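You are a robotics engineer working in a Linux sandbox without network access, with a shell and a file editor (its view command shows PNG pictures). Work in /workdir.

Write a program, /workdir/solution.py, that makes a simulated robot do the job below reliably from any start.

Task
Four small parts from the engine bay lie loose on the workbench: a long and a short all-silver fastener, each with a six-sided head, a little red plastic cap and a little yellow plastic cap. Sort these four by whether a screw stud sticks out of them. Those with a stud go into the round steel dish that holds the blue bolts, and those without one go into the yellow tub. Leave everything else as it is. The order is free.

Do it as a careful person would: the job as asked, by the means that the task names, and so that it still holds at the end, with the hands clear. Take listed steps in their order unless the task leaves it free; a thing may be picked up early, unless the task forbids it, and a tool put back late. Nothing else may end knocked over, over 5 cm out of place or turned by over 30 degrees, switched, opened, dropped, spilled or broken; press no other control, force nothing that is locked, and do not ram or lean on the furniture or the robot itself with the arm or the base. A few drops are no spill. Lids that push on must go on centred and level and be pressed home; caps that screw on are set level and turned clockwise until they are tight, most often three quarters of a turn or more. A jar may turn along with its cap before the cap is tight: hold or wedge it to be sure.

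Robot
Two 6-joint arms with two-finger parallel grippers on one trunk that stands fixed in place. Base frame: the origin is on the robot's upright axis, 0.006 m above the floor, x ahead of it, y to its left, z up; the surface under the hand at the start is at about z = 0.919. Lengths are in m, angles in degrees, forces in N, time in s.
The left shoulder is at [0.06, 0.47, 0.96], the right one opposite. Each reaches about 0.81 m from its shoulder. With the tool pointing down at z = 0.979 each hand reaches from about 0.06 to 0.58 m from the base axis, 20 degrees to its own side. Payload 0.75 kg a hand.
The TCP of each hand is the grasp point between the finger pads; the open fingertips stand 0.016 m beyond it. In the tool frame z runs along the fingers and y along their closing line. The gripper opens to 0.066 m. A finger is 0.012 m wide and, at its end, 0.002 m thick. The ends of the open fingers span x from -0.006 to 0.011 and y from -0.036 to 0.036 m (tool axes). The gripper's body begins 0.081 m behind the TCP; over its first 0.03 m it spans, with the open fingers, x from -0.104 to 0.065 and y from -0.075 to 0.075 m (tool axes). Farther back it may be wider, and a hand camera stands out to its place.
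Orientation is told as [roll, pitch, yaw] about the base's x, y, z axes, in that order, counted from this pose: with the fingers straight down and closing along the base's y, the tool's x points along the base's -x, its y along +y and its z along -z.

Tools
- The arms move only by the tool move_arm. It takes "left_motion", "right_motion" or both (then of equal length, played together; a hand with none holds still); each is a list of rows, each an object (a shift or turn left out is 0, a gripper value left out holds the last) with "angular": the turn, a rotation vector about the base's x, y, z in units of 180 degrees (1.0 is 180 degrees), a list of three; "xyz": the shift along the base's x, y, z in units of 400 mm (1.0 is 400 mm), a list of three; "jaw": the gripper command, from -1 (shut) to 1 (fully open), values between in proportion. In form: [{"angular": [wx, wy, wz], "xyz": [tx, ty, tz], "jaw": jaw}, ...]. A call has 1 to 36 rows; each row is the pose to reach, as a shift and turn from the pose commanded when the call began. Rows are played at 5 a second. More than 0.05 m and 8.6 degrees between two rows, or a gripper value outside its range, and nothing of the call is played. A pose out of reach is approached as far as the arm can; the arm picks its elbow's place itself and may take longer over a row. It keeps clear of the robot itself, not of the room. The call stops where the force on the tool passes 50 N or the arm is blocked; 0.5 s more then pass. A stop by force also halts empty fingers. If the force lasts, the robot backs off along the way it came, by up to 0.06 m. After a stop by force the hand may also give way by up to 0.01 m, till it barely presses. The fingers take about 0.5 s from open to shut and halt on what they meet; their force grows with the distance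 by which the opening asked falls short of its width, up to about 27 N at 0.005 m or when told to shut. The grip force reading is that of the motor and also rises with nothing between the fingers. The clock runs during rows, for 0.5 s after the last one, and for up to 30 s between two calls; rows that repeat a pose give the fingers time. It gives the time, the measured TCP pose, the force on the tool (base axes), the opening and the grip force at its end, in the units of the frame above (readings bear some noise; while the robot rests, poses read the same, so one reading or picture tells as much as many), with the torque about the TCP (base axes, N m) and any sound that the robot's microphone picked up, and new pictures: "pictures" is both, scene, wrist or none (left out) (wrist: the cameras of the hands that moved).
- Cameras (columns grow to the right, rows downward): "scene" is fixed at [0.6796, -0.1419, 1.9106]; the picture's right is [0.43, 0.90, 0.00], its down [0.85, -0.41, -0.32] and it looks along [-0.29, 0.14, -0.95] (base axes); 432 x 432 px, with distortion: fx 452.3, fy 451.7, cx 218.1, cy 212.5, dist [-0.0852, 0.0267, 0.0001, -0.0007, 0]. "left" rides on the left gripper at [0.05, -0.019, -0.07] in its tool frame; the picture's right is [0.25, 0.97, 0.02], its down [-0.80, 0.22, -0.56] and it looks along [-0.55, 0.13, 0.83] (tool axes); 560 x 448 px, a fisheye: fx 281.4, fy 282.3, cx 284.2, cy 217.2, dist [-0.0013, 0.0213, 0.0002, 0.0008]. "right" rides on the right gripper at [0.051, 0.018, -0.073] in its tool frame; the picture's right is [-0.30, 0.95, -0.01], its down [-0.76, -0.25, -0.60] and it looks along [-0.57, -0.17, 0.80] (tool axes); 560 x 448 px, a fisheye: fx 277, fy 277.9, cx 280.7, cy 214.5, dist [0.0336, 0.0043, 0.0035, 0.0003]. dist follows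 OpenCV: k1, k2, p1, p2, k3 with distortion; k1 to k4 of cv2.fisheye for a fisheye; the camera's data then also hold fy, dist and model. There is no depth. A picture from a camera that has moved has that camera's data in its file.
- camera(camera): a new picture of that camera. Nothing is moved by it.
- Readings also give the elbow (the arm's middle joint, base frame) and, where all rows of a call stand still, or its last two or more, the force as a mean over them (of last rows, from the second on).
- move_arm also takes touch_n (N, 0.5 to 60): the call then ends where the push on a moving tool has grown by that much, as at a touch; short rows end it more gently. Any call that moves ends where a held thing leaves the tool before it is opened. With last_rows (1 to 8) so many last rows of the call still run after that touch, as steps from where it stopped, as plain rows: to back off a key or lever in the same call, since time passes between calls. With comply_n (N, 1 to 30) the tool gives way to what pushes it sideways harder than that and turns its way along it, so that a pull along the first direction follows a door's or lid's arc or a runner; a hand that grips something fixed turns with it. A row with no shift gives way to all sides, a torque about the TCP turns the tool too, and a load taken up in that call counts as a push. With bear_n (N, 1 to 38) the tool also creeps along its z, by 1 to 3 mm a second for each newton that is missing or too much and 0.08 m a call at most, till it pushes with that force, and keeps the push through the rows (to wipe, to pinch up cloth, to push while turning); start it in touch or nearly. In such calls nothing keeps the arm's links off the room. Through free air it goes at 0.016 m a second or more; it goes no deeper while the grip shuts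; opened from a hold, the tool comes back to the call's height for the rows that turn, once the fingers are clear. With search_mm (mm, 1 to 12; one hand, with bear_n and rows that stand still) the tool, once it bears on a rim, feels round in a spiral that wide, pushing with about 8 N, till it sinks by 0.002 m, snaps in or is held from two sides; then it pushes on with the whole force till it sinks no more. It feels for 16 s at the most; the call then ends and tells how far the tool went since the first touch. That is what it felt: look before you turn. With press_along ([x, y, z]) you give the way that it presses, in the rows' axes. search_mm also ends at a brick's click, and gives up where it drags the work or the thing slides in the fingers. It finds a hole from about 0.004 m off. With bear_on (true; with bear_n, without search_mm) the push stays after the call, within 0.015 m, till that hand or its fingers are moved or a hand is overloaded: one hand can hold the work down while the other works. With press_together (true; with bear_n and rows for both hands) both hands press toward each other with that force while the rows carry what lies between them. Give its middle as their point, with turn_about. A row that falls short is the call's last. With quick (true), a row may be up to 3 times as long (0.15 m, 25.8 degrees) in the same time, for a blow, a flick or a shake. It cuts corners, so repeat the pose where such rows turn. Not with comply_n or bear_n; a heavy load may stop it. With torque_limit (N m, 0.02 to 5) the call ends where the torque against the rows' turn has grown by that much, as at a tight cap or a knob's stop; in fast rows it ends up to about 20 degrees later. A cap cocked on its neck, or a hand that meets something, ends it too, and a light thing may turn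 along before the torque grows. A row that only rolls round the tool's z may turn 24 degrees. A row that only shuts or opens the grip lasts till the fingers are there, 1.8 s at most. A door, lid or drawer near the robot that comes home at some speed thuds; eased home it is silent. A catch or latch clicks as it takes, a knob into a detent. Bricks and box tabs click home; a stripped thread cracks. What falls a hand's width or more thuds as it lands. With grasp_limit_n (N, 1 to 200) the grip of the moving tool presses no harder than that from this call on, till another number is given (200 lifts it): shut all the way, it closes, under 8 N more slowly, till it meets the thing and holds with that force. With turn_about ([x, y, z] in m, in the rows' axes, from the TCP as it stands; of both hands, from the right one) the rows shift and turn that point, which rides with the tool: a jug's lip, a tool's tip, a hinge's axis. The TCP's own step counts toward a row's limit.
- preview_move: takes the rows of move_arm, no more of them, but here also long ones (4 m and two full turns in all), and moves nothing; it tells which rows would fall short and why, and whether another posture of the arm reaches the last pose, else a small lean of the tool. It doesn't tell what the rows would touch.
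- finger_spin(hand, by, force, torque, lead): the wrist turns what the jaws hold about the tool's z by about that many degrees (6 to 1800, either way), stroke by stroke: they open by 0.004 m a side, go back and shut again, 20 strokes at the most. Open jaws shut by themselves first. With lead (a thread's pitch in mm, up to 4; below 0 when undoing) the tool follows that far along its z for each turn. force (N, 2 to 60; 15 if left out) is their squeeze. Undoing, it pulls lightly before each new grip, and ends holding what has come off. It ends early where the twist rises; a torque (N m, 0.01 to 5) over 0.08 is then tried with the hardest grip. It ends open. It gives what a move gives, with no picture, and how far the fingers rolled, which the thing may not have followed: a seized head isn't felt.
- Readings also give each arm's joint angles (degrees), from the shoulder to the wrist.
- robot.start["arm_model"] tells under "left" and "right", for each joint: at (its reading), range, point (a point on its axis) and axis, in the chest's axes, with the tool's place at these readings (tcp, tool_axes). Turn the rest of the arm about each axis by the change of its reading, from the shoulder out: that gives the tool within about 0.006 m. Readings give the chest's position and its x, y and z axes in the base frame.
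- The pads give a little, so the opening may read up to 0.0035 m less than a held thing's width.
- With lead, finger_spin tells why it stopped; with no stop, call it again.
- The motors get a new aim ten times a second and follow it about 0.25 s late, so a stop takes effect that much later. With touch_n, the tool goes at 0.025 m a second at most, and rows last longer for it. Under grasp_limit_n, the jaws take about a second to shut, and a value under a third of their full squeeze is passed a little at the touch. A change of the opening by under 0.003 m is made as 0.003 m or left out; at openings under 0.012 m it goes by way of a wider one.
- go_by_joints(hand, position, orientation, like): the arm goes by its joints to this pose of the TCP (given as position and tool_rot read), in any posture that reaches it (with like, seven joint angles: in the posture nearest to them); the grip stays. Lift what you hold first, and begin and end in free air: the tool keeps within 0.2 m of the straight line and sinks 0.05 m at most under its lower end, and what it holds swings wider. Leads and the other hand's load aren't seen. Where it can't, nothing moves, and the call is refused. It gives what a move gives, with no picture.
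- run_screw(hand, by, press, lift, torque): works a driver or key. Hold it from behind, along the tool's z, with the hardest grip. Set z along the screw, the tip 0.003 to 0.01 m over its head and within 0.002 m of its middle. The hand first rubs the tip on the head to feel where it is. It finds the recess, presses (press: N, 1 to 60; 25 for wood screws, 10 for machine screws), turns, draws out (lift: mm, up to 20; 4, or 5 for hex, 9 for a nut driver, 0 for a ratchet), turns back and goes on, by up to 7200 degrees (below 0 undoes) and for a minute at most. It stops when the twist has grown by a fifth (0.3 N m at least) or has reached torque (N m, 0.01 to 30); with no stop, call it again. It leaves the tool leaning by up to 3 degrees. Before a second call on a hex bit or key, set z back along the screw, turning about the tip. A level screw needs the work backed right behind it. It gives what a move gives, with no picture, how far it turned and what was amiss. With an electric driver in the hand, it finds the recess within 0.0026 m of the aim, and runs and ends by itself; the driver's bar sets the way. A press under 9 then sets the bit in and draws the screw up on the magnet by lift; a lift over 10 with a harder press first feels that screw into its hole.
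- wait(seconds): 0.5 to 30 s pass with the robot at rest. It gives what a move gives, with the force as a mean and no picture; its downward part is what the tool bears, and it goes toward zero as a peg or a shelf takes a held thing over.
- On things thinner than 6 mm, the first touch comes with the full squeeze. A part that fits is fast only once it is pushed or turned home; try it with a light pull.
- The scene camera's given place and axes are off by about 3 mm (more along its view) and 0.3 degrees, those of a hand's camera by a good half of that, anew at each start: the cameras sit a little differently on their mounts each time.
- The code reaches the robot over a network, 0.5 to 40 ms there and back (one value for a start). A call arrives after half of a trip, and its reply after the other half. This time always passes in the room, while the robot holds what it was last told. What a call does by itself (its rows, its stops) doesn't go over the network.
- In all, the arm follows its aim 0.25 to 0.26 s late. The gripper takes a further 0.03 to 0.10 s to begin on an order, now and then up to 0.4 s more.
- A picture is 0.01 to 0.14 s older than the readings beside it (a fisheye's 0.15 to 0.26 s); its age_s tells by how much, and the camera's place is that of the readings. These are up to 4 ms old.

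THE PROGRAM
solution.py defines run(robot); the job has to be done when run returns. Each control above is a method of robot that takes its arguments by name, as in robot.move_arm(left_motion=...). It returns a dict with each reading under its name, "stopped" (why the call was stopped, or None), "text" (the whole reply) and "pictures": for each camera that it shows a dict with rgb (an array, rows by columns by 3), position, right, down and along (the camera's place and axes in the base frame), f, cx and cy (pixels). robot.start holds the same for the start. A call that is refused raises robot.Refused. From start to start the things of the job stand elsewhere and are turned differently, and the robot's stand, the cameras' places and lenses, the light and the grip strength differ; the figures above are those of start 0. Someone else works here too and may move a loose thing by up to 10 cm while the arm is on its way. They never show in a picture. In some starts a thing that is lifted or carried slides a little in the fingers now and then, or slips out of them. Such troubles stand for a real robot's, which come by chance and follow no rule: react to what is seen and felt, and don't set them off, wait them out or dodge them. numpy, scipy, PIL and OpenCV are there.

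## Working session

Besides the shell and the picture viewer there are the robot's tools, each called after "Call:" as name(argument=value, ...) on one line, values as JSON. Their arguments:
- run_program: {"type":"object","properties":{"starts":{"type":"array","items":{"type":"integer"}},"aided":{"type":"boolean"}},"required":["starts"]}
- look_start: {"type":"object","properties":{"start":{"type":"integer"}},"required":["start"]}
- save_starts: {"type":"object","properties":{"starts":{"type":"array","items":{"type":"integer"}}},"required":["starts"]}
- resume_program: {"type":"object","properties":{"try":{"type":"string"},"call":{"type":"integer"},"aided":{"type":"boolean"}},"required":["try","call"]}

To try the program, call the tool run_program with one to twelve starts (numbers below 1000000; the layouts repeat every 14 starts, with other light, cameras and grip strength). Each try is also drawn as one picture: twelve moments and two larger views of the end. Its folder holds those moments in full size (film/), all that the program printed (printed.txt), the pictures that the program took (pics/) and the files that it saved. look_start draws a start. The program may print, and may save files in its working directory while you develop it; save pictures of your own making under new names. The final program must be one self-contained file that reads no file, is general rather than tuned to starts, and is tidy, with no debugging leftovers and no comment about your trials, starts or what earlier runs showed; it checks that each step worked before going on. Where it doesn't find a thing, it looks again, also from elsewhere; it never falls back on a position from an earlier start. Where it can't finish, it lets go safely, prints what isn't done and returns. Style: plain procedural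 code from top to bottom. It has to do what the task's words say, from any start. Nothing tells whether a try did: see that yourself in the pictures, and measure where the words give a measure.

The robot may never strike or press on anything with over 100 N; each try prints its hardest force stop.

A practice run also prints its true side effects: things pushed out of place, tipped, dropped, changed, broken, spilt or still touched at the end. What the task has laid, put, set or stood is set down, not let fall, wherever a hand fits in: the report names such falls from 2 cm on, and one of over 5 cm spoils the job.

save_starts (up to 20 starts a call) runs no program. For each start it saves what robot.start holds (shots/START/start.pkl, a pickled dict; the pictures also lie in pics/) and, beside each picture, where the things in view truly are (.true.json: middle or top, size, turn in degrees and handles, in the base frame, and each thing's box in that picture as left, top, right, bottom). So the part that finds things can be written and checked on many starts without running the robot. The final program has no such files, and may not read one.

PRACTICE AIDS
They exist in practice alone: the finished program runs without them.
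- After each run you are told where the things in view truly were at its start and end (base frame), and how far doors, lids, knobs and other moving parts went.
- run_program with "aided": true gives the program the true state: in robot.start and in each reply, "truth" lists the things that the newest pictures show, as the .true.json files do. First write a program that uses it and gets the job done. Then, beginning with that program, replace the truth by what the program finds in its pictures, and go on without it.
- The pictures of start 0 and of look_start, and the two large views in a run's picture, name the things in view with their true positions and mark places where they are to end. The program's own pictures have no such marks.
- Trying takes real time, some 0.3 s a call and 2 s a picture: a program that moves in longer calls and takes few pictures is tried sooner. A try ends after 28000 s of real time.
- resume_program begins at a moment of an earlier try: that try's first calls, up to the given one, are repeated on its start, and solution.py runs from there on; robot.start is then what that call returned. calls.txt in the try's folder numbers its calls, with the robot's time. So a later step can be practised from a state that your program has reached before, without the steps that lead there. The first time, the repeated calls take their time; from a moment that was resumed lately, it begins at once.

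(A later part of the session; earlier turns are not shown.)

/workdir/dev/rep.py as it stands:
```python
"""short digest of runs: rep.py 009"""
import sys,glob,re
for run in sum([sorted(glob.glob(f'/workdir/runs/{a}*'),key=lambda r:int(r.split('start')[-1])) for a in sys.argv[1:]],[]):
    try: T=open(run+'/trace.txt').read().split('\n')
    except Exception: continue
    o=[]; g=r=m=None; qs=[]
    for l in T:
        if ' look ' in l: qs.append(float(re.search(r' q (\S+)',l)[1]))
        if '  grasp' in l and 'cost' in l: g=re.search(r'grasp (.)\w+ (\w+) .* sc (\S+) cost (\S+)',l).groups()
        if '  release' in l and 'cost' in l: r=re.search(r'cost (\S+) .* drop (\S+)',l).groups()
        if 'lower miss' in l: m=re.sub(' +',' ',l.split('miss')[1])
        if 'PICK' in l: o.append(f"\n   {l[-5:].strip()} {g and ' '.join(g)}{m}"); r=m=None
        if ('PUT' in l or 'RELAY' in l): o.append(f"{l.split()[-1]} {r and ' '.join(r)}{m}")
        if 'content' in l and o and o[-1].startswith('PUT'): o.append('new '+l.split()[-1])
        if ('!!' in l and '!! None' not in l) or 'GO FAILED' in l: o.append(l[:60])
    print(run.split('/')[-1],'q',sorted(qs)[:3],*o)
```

Call:
run_program(starts=[78,62,61,60,59,58], aided=true)

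```text
start 78: the program ran to its end; ended at 340 s after 247 calls; force stops 0; side effects: none; picture: runs/016_start78/film.png
truly, at the start (base frame, m): long flange bolt middle [0.464, -0.117, 0.937], turned 15.0 degrees; steel bolt dish middle [0.552, 0.048, 0.947], turned -141.0 degrees; flange bolt middle [0.704, -0.199, 0.935], turned 21.0 degrees; red blanking cap middle [0.474, -0.272, 0.938], turned -23.0 degrees; yellow bolt tub middle [0.609, -0.437, 0.957], turned -69.0 degrees; yellow blanking cap middle [0.553, -0.259, 0.937], turned 110.0 degrees; new air filter middle [0.685, 0.46, 0.962], turned -85.0 degrees
truly, at the end (base frame, m): long flange bolt middle [0.516, 0.034, 0.941], turned 133.0 degrees; steel bolt dish middle [0.552, 0.048, 0.947], turned -141.0 degrees; flange bolt middle [0.527, 0.053, 0.939], turned 62.0 degrees; red blanking cap middle [0.624, -0.452, 0.942], turned -99.0 degrees; yellow bolt tub middle [0.609, -0.437, 0.957], turned -69.0 degrees; yellow blanking cap middle [0.611, -0.41, 0.941], turned 155.0 degrees
truly, parts that move: relay tester key slides from 0 (shut) to 2 (open) mm: -0 at the start, -0 to -0 on the way, -0 at the end; fuse tester key slides from 0 (shut) to 2 (open) mm: -0 at the start, -0 to -0 on the way, -0 at the end; left workbench drawer slides from 0 (shut) to 610 (open) mm: 0 at the start, 0 to 0 on the way, 0 at the end; middle workbench drawer slides from 0 (shut) to 610 (open) mm: 0 at the start, 0 to 0 on the way, 0 at the end; charger dial turns from -60 (shut) to 60 (open) degrees: -60 at the start, -60 to -60 on the way, -60 at the end; test pen key slides from 0 (shut) to 2 (open) mm: -0 at the start, -0 to -0 on the way, -0 at the end; bath start key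 slides from 0 (shut) to 2 (open) mm: -0 at the start, -0 to -0 on the way, -0 at the end
Both caps are in the tub.
Both bolts are in the dish.
calls 247 looks 37 clock 339.9 picks +++++ relays 1 stops 0

start 62: the program ran to its end; ended at 243 s after 182 calls; force stops 0; side effects: none; picture: runs/016_start62/film.png
truly, at the start (base frame, m): long flange bolt middle [0.522, -0.315, 0.93], turned -26.0 degrees; steel bolt dish middle [0.459, -0.1, 0.941], turned 151.0 degrees; flange bolt middle [0.667, -0.335, 0.928], turned -67.0 degrees; red blanking cap middle [0.394, -0.261, 0.931], turned 95.0 degrees; yellow bolt tub middle [0.473, -0.494, 0.951], turned 55.0 degrees; yellow blanking cap middle [0.613, -0.317, 0.93], turned -3.0 degrees; blue wing bolt middle [0.443, -0.133, 0.934], turned 151.0 degrees; new air filter middle [0.672, 0.461, 0.955], turned -85.0 degrees; blue wing bolt middle [0.458, -0.114, 0.934], turned 151.0 degrees; fifteen amp spare fuse holder middle [0.646, 0.303, 0.929], turned -125.0 degrees
truly, at the end (base frame, m): long flange bolt middle [0.42, -0.121, 0.939], turned 149.0 degrees; steel bolt dish middle [0.459, -0.1, 0.941], turned 151.0 degrees; flange bolt middle [0.424, -0.081, 0.932], turned 66.0 degrees; red blanking cap middle [0.467, -0.506, 0.935], turned 100.0 degrees; yellow bolt tub middle [0.484, -0.497, 0.951], turned 50.0 degrees; yellow blanking cap middle [0.503, -0.497, 0.934], turned -21.0 degrees
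truly, parts that move: relay tester key slides from 0 (shut) to 2 (open) mm: -0 at the start, -0 to -0 on the way, -0 at the end; middle workbench drawer slides from 0 (shut) to 610 (open) mm: 0 at the start, 0 to 0 on the way, 0 at the end; fuse tester key slides from 0 (shut) to 2 (open) mm: -0 at the start, -0 to -0 on the way, -0 at the end; test pen key slides from 0 (shut) to 2 (open) mm: -0 at the start, -0 to -0 on the way, -0 at the end; charger dial turns from -60 (shut) to 60 (open) degrees: -60 at the start, -60 to -60 on the way, -60 at the end
Both caps are in the tub.
Both bolts are in the dish.
calls 182 looks 31 clock 243.4 picks ++++ relays 0 stops 0

start 61: the program ran to its end; ended at 378 s after 274 calls; force stops 0; side effects: none; picture: runs/016_start61/film.png
truly, at the start (base frame, m): long flange bolt middle [0.509, -0.042, 0.922], turned 59.0 degrees; steel bolt dish middle [0.527, 0.133, 0.933], turned 119.0 degrees; flange bolt middle [0.644, -0.184, 0.92], turned 8.0 degrees; red blanking cap middle [0.338, -0.191, 0.923], turned 165.0 degrees; yellow bolt tub middle [0.542, -0.248, 0.943], turned 170.0 degrees; yellow blanking cap middle [0.375, -0.093, 0.922], turned 41.0 degrees; fifteen amp spare fuse holder middle [0.647, 0.345, 0.921], turned -76.0 degrees; new air filter middle [0.686, 0.535, 0.946], turned 92.0 degrees
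truly, at the end (base frame, m): long flange bolt middle [0.496, 0.16, 0.926], turned -152.0 degrees; steel bolt dish middle [0.527, 0.133, 0.933], turned 119.0 degrees; flange bolt middle [0.552, 0.102, 0.924], turned 145.0 degrees; red blanking cap middle [0.544, -0.227, 0.927], turned -143.0 degrees; yellow bolt tub middle [0.542, -0.248, 0.943], turned 170.0 degrees; yellow blanking cap middle [0.562, -0.254, 0.926], turned -20.0 degrees
truly, parts that move: fuse tester key slides from 0 (shut) to 2 (open) mm: -0 at the start, -0 to -0 on the way, -0 at the end; relay tester key slides from 0 (shut) to 2 (open) mm: -0 at the start, -0 to -0 on the way, -0 at the end; middle workbench drawer slides from 0 (shut) to 602 (open) mm: 0 at the start, 0 to 0 on the way, 0 at the end; bath start key slides from 0 (shut) to 2 (open) mm: -0 at the start, -0 to -0 on the way, -0 at the end; test pen key slides from 0 (shut) to 2 (open) mm: -0 at the start, -0 to -0 on the way, -0 at the end; charger dial turns from -60 (shut) to 60 (open) degrees: -60 at the start, -60 to -60 on the way, -60 at the end
Both caps are in the tub.
Both bolts are in the dish.
calls 274 looks 44 clock 377.5 picks ++++++ relays 2 stops 0

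start 60: the program ran to its end; ended at 328 s after 253 calls; force stops 0; side effects: none; picture: runs/016_start60/film.png
truly, at the start (base frame, m): long flange bolt middle [0.399, 0.052, 0.94], turned 178.0 degrees; steel bolt dish middle [0.536, 0.09, 0.951], turned 119.0 degrees; flange bolt middle [0.519, -0.1, 0.938], turned 138.0 degrees; red blanking cap middle [0.396, -0.259, 0.942], turned 172.0 degrees; yellow bolt tub middle [0.489, -0.263, 0.961], turned -23.0 degrees; yellow blanking cap middle [0.611, -0.049, 0.941], turned 55.0 degrees; blue wing bolt middle [0.504, 0.07, 0.945], turned 119.0 degrees; blue wing bolt middle [0.528, 0.079, 0.945], turned 119.0 degrees
truly, at the end (base frame, m): long flange bolt middle [0.509, 0.121, 0.945], turned 171.0 degrees; steel bolt dish middle [0.536, 0.09, 0.951], turned 119.0 degrees; flange bolt middle [0.565, 0.05, 0.943], turned -101.0 degrees; red blanking cap middle [0.498, -0.249, 0.946], turned -159.0 degrees; yellow bolt tub middle [0.489, -0.263, 0.961], turned -23.0 degrees; yellow blanking cap middle [0.483, -0.271, 0.947], turned 114.0 degrees
truly, parts that move: relay tester key slides from 0 (shut) to 2 (open) mm: -0 at the start, -0 to -0 on the way, -0 at the end; fuse tester key slides from 0 (shut) to 2 (open) mm: -0 at the start, -0 to -0 on the way, -0 at the end; middle workbench drawer slides from 0 (shut) to 607 (open) mm: 0 at the start, 0 to 0 on the way, 0 at the end; test pen key slides from 0 (shut) to 2 (open) mm: -0 at the start, -0 to -0 on the way, -0 at the end
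Both caps are in the tub.
Both bolts are in the dish.
calls 253 looks 38 clock 327.4 picks +++++ relays 1 stops 0

start 59: the program ran to its end; ended at 273 s after 188 calls; force stops 0; side effects: none; picture: runs/016_start59/film.png
truly, at the start (base frame, m): long flange bolt middle [0.355, 0.077, 0.839], turned -96.0 degrees; steel bolt dish middle [0.332, 0.237, 0.849], turned 105.0 degrees; flange bolt middle [0.457, -0.029, 0.838], turned -67.0 degrees; red blanking cap middle [0.396, -0.088, 0.841], turned -144.0 degrees; yellow bolt tub middle [0.406, -0.194, 0.862], turned 38.0 degrees; yellow blanking cap middle [0.473, 0.082, 0.84], turned -88.0 degrees; blue wing bolt middle [0.299, 0.227, 0.843], turned 105.0 degrees; blue wing bolt middle [0.323, 0.228, 0.843], turned 105.0 degrees; blue wing bolt middle [0.344, 0.238, 0.843], turned 105.0 degrees; blue wing bolt middle [0.367, 0.24, 0.843], turned 105.0 degrees; relay tester key middle [0.638, 0.218, 0.862], slid to -0.0 (shut 0.0, open 0.001); brake fluid test pen middle [0.603, 0.02, 0.843], turned -111.0 degrees; fuse tester key middle [0.609, 0.358, 0.862], slid to -0.0 (shut 0.0, open 0.001); relay tester middle [0.665, 0.233, 0.852], turned -61.0 degrees
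truly, at the end (base frame, m): long flange bolt middle [0.35, 0.257, 0.843], turned -81.0 degrees; steel bolt dish middle [0.332, 0.237, 0.849], turned 105.0 degrees; flange bolt middle [0.32, 0.267, 0.842], turned -45.0 degrees; red blanking cap middle [0.399, -0.208, 0.845], turned -130.0 degrees; yellow bolt tub middle [0.41, -0.194, 0.862], turned 38.0 degrees; yellow blanking cap middle [0.416, -0.184, 0.844], turned -86.0 degrees; blue wing bolt middle [0.299, 0.227, 0.843], turned 105.0 degrees; blue wing bolt middle [0.344, 0.238, 0.843], turned 105.0 degrees; blue wing bolt middle [0.323, 0.228, 0.843], turned 105.0 degrees; blue wing bolt middle [0.367, 0.24, 0.843], turned 104.0 degrees; new blue fifteen amp fuse middle [0.556, 0.454, 0.848], turned -103.0 degrees; fifteen amp spare fuse holder middle [0.556, 0.454, 0.839], turned -103.0 degrees; new air filter middle [0.544, 0.623, 0.862], turned -74.0 degrees; bench vice jaw middle [0.349, -0.808, 0.901], slid to 0.0 (shut 0.0, open 0.078); bench vice screw bar middle [0.276, -0.813, 0.878], turned to 0.0 degrees (shut 0.0, open 200.0); fuse tester key middle [0.609, 0.358, 0.862], slid to -0.0 (shut 0.0, open 0.001)
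truly, parts that move: relay tester key slides from 0 (shut) to 1 (open) mm: -0 at the start, -0 to -0 on the way, -0 at the end; fuse tester key slides from 0 (shut) to 1 (open) mm: -0 at the start, -0 to -0 on the way, -0 at the end; bench vice jaw slides from 0 (shut) to 78 (open) mm: 0 at the start, 0 to 0 on the way, 0 at the end; bench vice screw bar turns from 0 (shut) to 200 (open) degrees: 0 at the start, 0 to 0 on the way, 0 at the end; middle workbench drawer slides from 0 (shut) to 551 (open) mm: 0 at the start, 0 to 0 on the way, 0 at the end; test pen key slides from 0 (shut) to 1 (open) mm: -0 at the start, -0 to -0 on the way, -0 at the end
Both caps are in the tub.
Both bolts are in the dish.
calls 188 looks 32 clock 272.7 picks ++++ relays 0 stops 0

start 58: the program ran to its end; ended at 274 s after 187 calls; force stops 0; side effects: none; picture: runs/016_start58/film.png
truly, at the start (base frame, m): long flange bolt middle [0.281, 0.065, 0.915], turned 63.0 degrees; steel bolt dish middle [0.334, 0.314, 0.927], turned 99.0 degrees; flange bolt middle [0.449, 0.025, 0.914], turned -33.0 degrees; red blanking cap middle [0.377, -0.039, 0.917], turned 89.0 degrees; yellow bolt tub middle [0.469, -0.264, 0.939], turned 85.0 degrees; yellow blanking cap middle [0.381, 0.13, 0.915], turned 63.0 degrees; blue wing bolt middle [0.302, 0.308, 0.92], turned 99.0 degrees; blue wing bolt middle [0.324, 0.308, 0.92], turned 99.0 degrees; blue wing bolt middle [0.345, 0.314, 0.92], turned 99.0 degrees; blue wing bolt middle [0.367, 0.314, 0.92], turned 99.0 degrees; brake fluid test pen middle [0.582, 0.071, 0.918], turned -132.0 degrees; black charger clamp middle [0.637, -0.072, 0.917], turned -124.0 degrees
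truly, at the end (base frame, m): long flange bolt middle [0.338, 0.342, 0.92], turned -122.0 degrees; steel bolt dish middle [0.334, 0.314, 0.927], turned 99.0 degrees; flange bolt middle [0.321, 0.346, 0.918], turned -62.0 degrees; red blanking cap middle [0.49, -0.264, 0.921], turned 36.0 degrees; yellow bolt tub middle [0.469, -0.264, 0.939], turned 85.0 degrees; yellow blanking cap middle [0.451, -0.253, 0.92], turned -30.0 degrees; blue wing bolt middle [0.302, 0.308, 0.92], turned 99.0 degrees; blue wing bolt middle [0.324, 0.308, 0.92], turned 99.0 degrees; blue wing bolt middle [0.345, 0.314, 0.92], turned 99.0 degrees; blue wing bolt middle [0.367, 0.314, 0.92], turned 99.0 degrees; bench vice screw bar middle [0.289, -0.839, 0.957], turned to 0.0 degrees (shut 0.0, open 200.0); bench vice jaw middle [0.367, -0.837, 0.982], slid to 0.0 (shut 0.0, open 0.084); fuse tester key middle [0.618, 0.401, 0.94], slid to -0.0 (shut 0.0, open 0.002); fifteen amp spare fuse holder middle [0.615, 0.542, 0.915], turned -41.0 degrees
truly, parts that move: fuse tester key slides from 0 (shut) to 2 (open) mm: -0 at the start, -0 to -0 on the way, -0 at the end; bench vice screw bar turns from 0 (shut) to 200 (open) degrees: 0 at the start, 0 to 0 on the way, 0 at the end; bench vice jaw slides from 0 (shut) to 84 (open) mm: 0 at the start, 0 to 0 on the way, 0 at the end; relay tester key slides from 0 (shut) to 2 (open) mm: -0 at the start, -0 to -0 on the way, -0 at the end; charger dial turns from -60 (shut) to 60 (open) degrees: -60 at the start, -60 to -60 on the way, -60 at the end; test pen key slides from 0 (shut) to 2 (open) mm: -0 at the start, -0 to -0 on the way, -0 at the end
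Both caps are in the tub.
Both bolts are in the dish.
calls 187 looks 32 clock 274.0 picks ++++ relays 0 stops 0
```

```bash
cd /workdir && python3 dev/rep.py 016; grep -n -B22 -A3 "TRUTH moved yellow bolt tub" runs/016_start62/trace.txt | grep -v known | cut -c1-200; cat shots/*/pics/*scene*.true.json | grep -o '"name": "[^"]*\(bolt\|cap\|nut\)[^"]*"' | sort | uniq -c
```

```text
016_start58 q [0.8, 0.83, 0.83] 
   True r cap 0.98 0.00 0.1 PUT 6.44 14.6 -0.8 new 871 
   True r cap 0.94 0.62 -3.1 PUT 5.88 14.2 -0.1 new 513 
   True l bolt 0.89 0.17 -0.8 PUT 1.68 2.5 -0.6 new 425 
   True l bolt 0.90 0.12 0.3 PUT 4.06 8.1 -0.3 new 519
016_start59 q [0.83, 0.83, 0.83] 
   True r cap 0.98 0.00 -0.5 PUT 1.78 2.1 0.0 new 652 
   True r cap 0.95 0.62 -2.0 PUT 2.79 3.6 0.4 new 556 
   True l bolt 0.90 0.17 -0.1 PUT 0.74 1.7 -0.2 new 466 
   True l bolt 0.87 0.08 0.6 PUT 2.25 2.6 -1.3 new 690
016_start60 q [0.59, 0.69, 0.7] 
   True r cap 0.94 0.84 -3.0 PUT 3.28 5.8 -1.0 new 541 
   True r cap 0.99 0.00 0.3 PUT 3.41 5.6 -0.2 new 897 
   True r bolt 0.90 1.07 -0.9 RELAY 0.43 0.5 -0.3 
   True l bolt 0.87 0.19 -0.9 PUT 2.74 4.1 0.1 new 527 
   True l bolt 0.87 1.98 0.0 PUT 4.21 7.4 -1.3 new 537
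016_start61 q [0.72, 0.77, 0.77] 
   True r cap 0.99 0.00 -0.3 PUT 4.79 9.0 -1.4 new 459 
   True r cap 0.99 0.00 0.0 PUT 6.35 14.6 -1.2 new 956 
   True r bolt 0.86 0.28 -1.4 RELAY 0.75 1.8 -3.4 
   True l bolt 0.90 0.46 0.1 PUT 2.11 1.9 -5.4 new 504 
   True r bolt 0.83 13.58 -0.4 RELAY 0.24 -0.1 -2.1 
   True l bolt 0.89 0.50 -0.1 PUT 2.72 3.6 0.2 new 342
016_start62 q [0.79, 0.81, 0.81] 
   True r cap 0.99 0.00 -1.6 PUT 1.64 2.3 -2.7 new 809 
   True r cap 0.97 0.15 0.4 PUT 1.69 0.1 0.0 new 265 
   True r bolt 0.81 1.73 0.3 PUT 1.42 1.7 0.5 new 317 
   True r bolt 0.89 0.10 -0.1 PUT 4.65 9.4 -0.7 new 411
016_start78 q [0.71, 0.72, 0.74] 
   True r cap 0.99 0.00 -2.6 PUT 4.68 9.0 -5.6 new 1027 
   True r cap 0.98 0.02 -0.3 PUT 6.46 14.7 -2.2 new 1079 
   True r bolt 0.82 0.06 -0.4 RELAY 2.07 5.7 -2.1 
   True l bolt 0.84 0.71 0.7 PUT 3.19 5.3 -0.4 new 661 
   True r bolt 0.78 0.84 -0.2 PUT 7.43 18.6 -0.1 new 496
47-[  46.9 #29]   content tub new mm2 0
48-[  46.9 #29]   release right cost 1.64 [30. 12.  0.] spot [ 466.  -492.1  931.1] drop 2.3 0.7s
49-[  50.3 #30]     move right [ 472.4 -488.4 1031.1] [30. 12.  0.] miss [ 0.9 -1.5 -0.8] [ 0.6  1.2 -1. ] slack 7 gap 0.0264
50-[  51.3 #32]   TRUTH moved red blanking cap [0.464, -0.493, 1.043] -> [0.462, -0.504, 1.018] tilt 13
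51-[  51.3 #32] look 6 right at [ 473.4 -489.1  104.9] q 0.89 shift [ 3.5 10.5  1.9] twist [-2.6 -0.1 -1. ] gap 0.0264 {'dish': '[462.7 -92.7]', 'tub': '[ 478.  -484.6]'} 0.6s
53-[  52.6 #33]     move right [ 472.4 -488.9 1013.1] [30. 12.  0.] miss [ 1.4 -0.  -2.1] [-0.1  0.7  0.1] slack 9 gap 0.0264
54-[  53.4 #34]     move right [ 472.4 -488.9  993. ] [30. 12.  0.] miss [-0.1 -0.  -2.9] [-0.   0.5  0.1] slack 12 gap 0.0264
55-[  54.1 #35]     move right [ 472.4 -488.9  972.1] [30. 12.  0.] miss [-0.4  0.2  0.7] [-0.1 -0.3  0.3] slack 11 gap 0.0264
56-[  54.8 #36]     move right [ 472.4 -488.9  962.9] [30. 12.  0.] miss [-0.5  0.8  3.8] [ 0.1 -0.6  0.1] slack 8 gap 0.0264
57-[  55.6 #37]     move right [ 472.4 -488.9  959.8] [30. 12.  0.] miss [-0.4  0.8  5.7] [-0.  -0.7 -0.1] slack 2 gap 0.0264
58-[  56.4 #38]     move right [ 472.4 -488.9  959.3] [30. 12.  0.] miss [ 0.5 -0.   0.3] [-0.  -0.5 -0.2] slack 2 gap 0.0264
59-[  57.1 #39]     move right [ 472.4 -488.9  957. ] [30. 12.  0.] miss [-0.3 -0.1 -2.7] [ 0.1  0.5 -0.2] slack 4 gap 0.0264
60-[  57.1 #39] lower miss -2.7
61-[  58.4 #40]   gap asked 35.4 got 35.6
62-[  59.5 #41]   gap asked 32.1 got 31.6
63-[  60.8 #42]     move right [ 472.1 -489.6 1031.1] [30. 13.  0.] miss [ 2.7 -0.5  3.8] [ 0.3  2.  -0.2] slack 19 gap 0.0316
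64-[  60.8 #42] PUT
65-[  62.1 #43]   gap asked 66.0 got 65.60000000000001
66-[  64.2 #44]     move right [ 478.  -484.6 1041.1] [-2.  0.  0.] miss [ 1.3 -0.2 -0.2] [-1.8 -0.6  1.1] slack 19 gap 0.0656
67-[  65.3 #46]   TRUTH moved red blanking cap [0.462, -0.504, 1.018] -> [0.461, -0.505, 0.935] tilt 0
68:[  65.3 #46]   TRUTH moved yellow bolt tub [0.473, -0.494, 0.951] -> [0.477, -0.496, 0.951] tilt 0
69-[  65.3 #46] look 7 right at [ 479.4 -485.3  114.6] q 0.88 shift [3.6 9.9 1.7] twist [-2.4  0.1 -1. ] gap 0.0656 {'dish': '[462.7 -92.7]', 'tub': '[ 482.5 -486.6]'} 0.6s
71-[  65.3 #46]   content tub new mm2 809
--
111-[  96.5 #71]   content tub new mm2 98
112-[  96.5 #71]   release right cost 1.69 [  0. -18.   0.] spot [ 503.  -486.1  931.1] drop 0.1 0.7s
113-[  99.3 #72]     move right [ 504.6 -486.1 1031.1] [  0. -18.   0.] miss [-3.4 -1.7 -0.2] [-0.6  0.6  0.5] slack 8 gap 0.0252
114-[ 100.3 #74]   TRUTH moved yellow blanking cap [0.474, -0.496, 1.038] -> [0.494, -0.497, 1.012] tilt 1
115-[ 100.3 #74] look 13 right at [ 501.8 -486.9  105. ] q 0.88 shift [ 3.6 11.1  1.7] twist [-1.9  0.2 -0.7] gap 0.0252 {'dish': '[462.7 -92.7]', 'tub': '[ 483.5 -486.1]'} 0.6s
117-[ 101.8 #75]     move right [ 505.1 -486.1 1013.1] [  0. -18.   0.] miss [-1.3 -0.9  3.5] [ 0.2 -0.7  0.4] slack 5 gap 0.0252
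118-[ 102.5 #76]     move right [ 505.1 -486.1  998.6] [  0. -18.   0.] miss [-1.6  0.8  8.7] [-0.  -1.1 -0.3] slack 0 gap 0.0252
119-[ 103.2 #77]     move right [ 505.1 -486.1  989.3] [  0. -18.   0.] miss [-0.9  0.4  3.7] [-0.3 -0.6 -0.1] slack 0 gap 0.0252
120-[ 104.0 #78]     move right [ 505.1 -486.1  975. ] [  0. -18.   0.] miss [-0.6  1.3  0.4] [-0.1  0.1  0.4] slack 0 gap 0.0252
121-[ 104.7 #79]     move right [ 505.1 -486.1  964.7] [  0. -18.   0.] miss [0.1 0.3 0.1] [ 0.3  0.1 -0. ] slack 0 gap 0.0252
122-[ 105.4 #80]     move right [ 505.1 -486.1  959.4] [  0. -18.   0.] miss [ 0.1 -0.4 -0.5] [ 0.1  0.  -0.1] slack 1 gap 0.0252
123-[ 106.1 #81]     move right [ 505.1 -486.1  958. ] [  0. -18.   0.] miss [ 0.7 -1.   0. ] [-0.1 -0.1 -0. ] slack 0 gap 0.0252
124-[ 106.1 #81] lower miss 0.0
125-[ 107.8 #82]   gap asked 34.2 got 34.4
126-[ 108.9 #83]   gap asked 30.9 got 31.2
127-[ 110.2 #84]     move right [ 505.4 -487.  1031.1] [ -0. -18.  -0.] miss [ 1.4 -0.3  2. ] [ 0.   2.5 -0.1] slack 21 gap 0.0312
128-[ 110.2 #84] PUT
129-[ 111.6 #85]   gap asked 66.0 got 66.0
130-[ 112.9 #86]     move right [ 483.5 -486.1 1041.1] [-2.  0.  0.] miss [-2.2  0.1 17.5] [-0.1 -2.5 -0.4] slack 6 gap 0.066
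131-[ 113.9 #88]   TRUTH moved red blanking cap [0.461, -0.505, 0.935] -> [0.467, -0.506, 0.935] tilt 0
132:[ 113.9 #88]   TRUTH moved yellow bolt tub [0.477, -0.496, 0.951] -> [0.484, -0.497, 0.951] tilt 0
133-[ 113.9 #88]   TRUTH moved yellow blanking cap [0.494, -0.497, 1.012] -> [0.503, -0.497, 0.934] tilt 0
134-[ 113.9 #88] look 14 right at [ 481.  -486.8  132.5] q 0.89 shift [ 3.3 10.1  1.6] twist [-2.4  0.1 -1.1] gap 0.066 {'dish': '[462.7 -92.7]', 'tub': '[ 490.  -486.6]'} 0.6s
     66 "name": "blue wing bolt"
     20 "name": "flange bolt"
     20 "name": "long flange bolt"
     20 "name": "red blanking cap"
     20 "name": "steel bolt dish"
     20 "name": "yellow blanking cap"
     20 "name": "yellow bolt tub"
```

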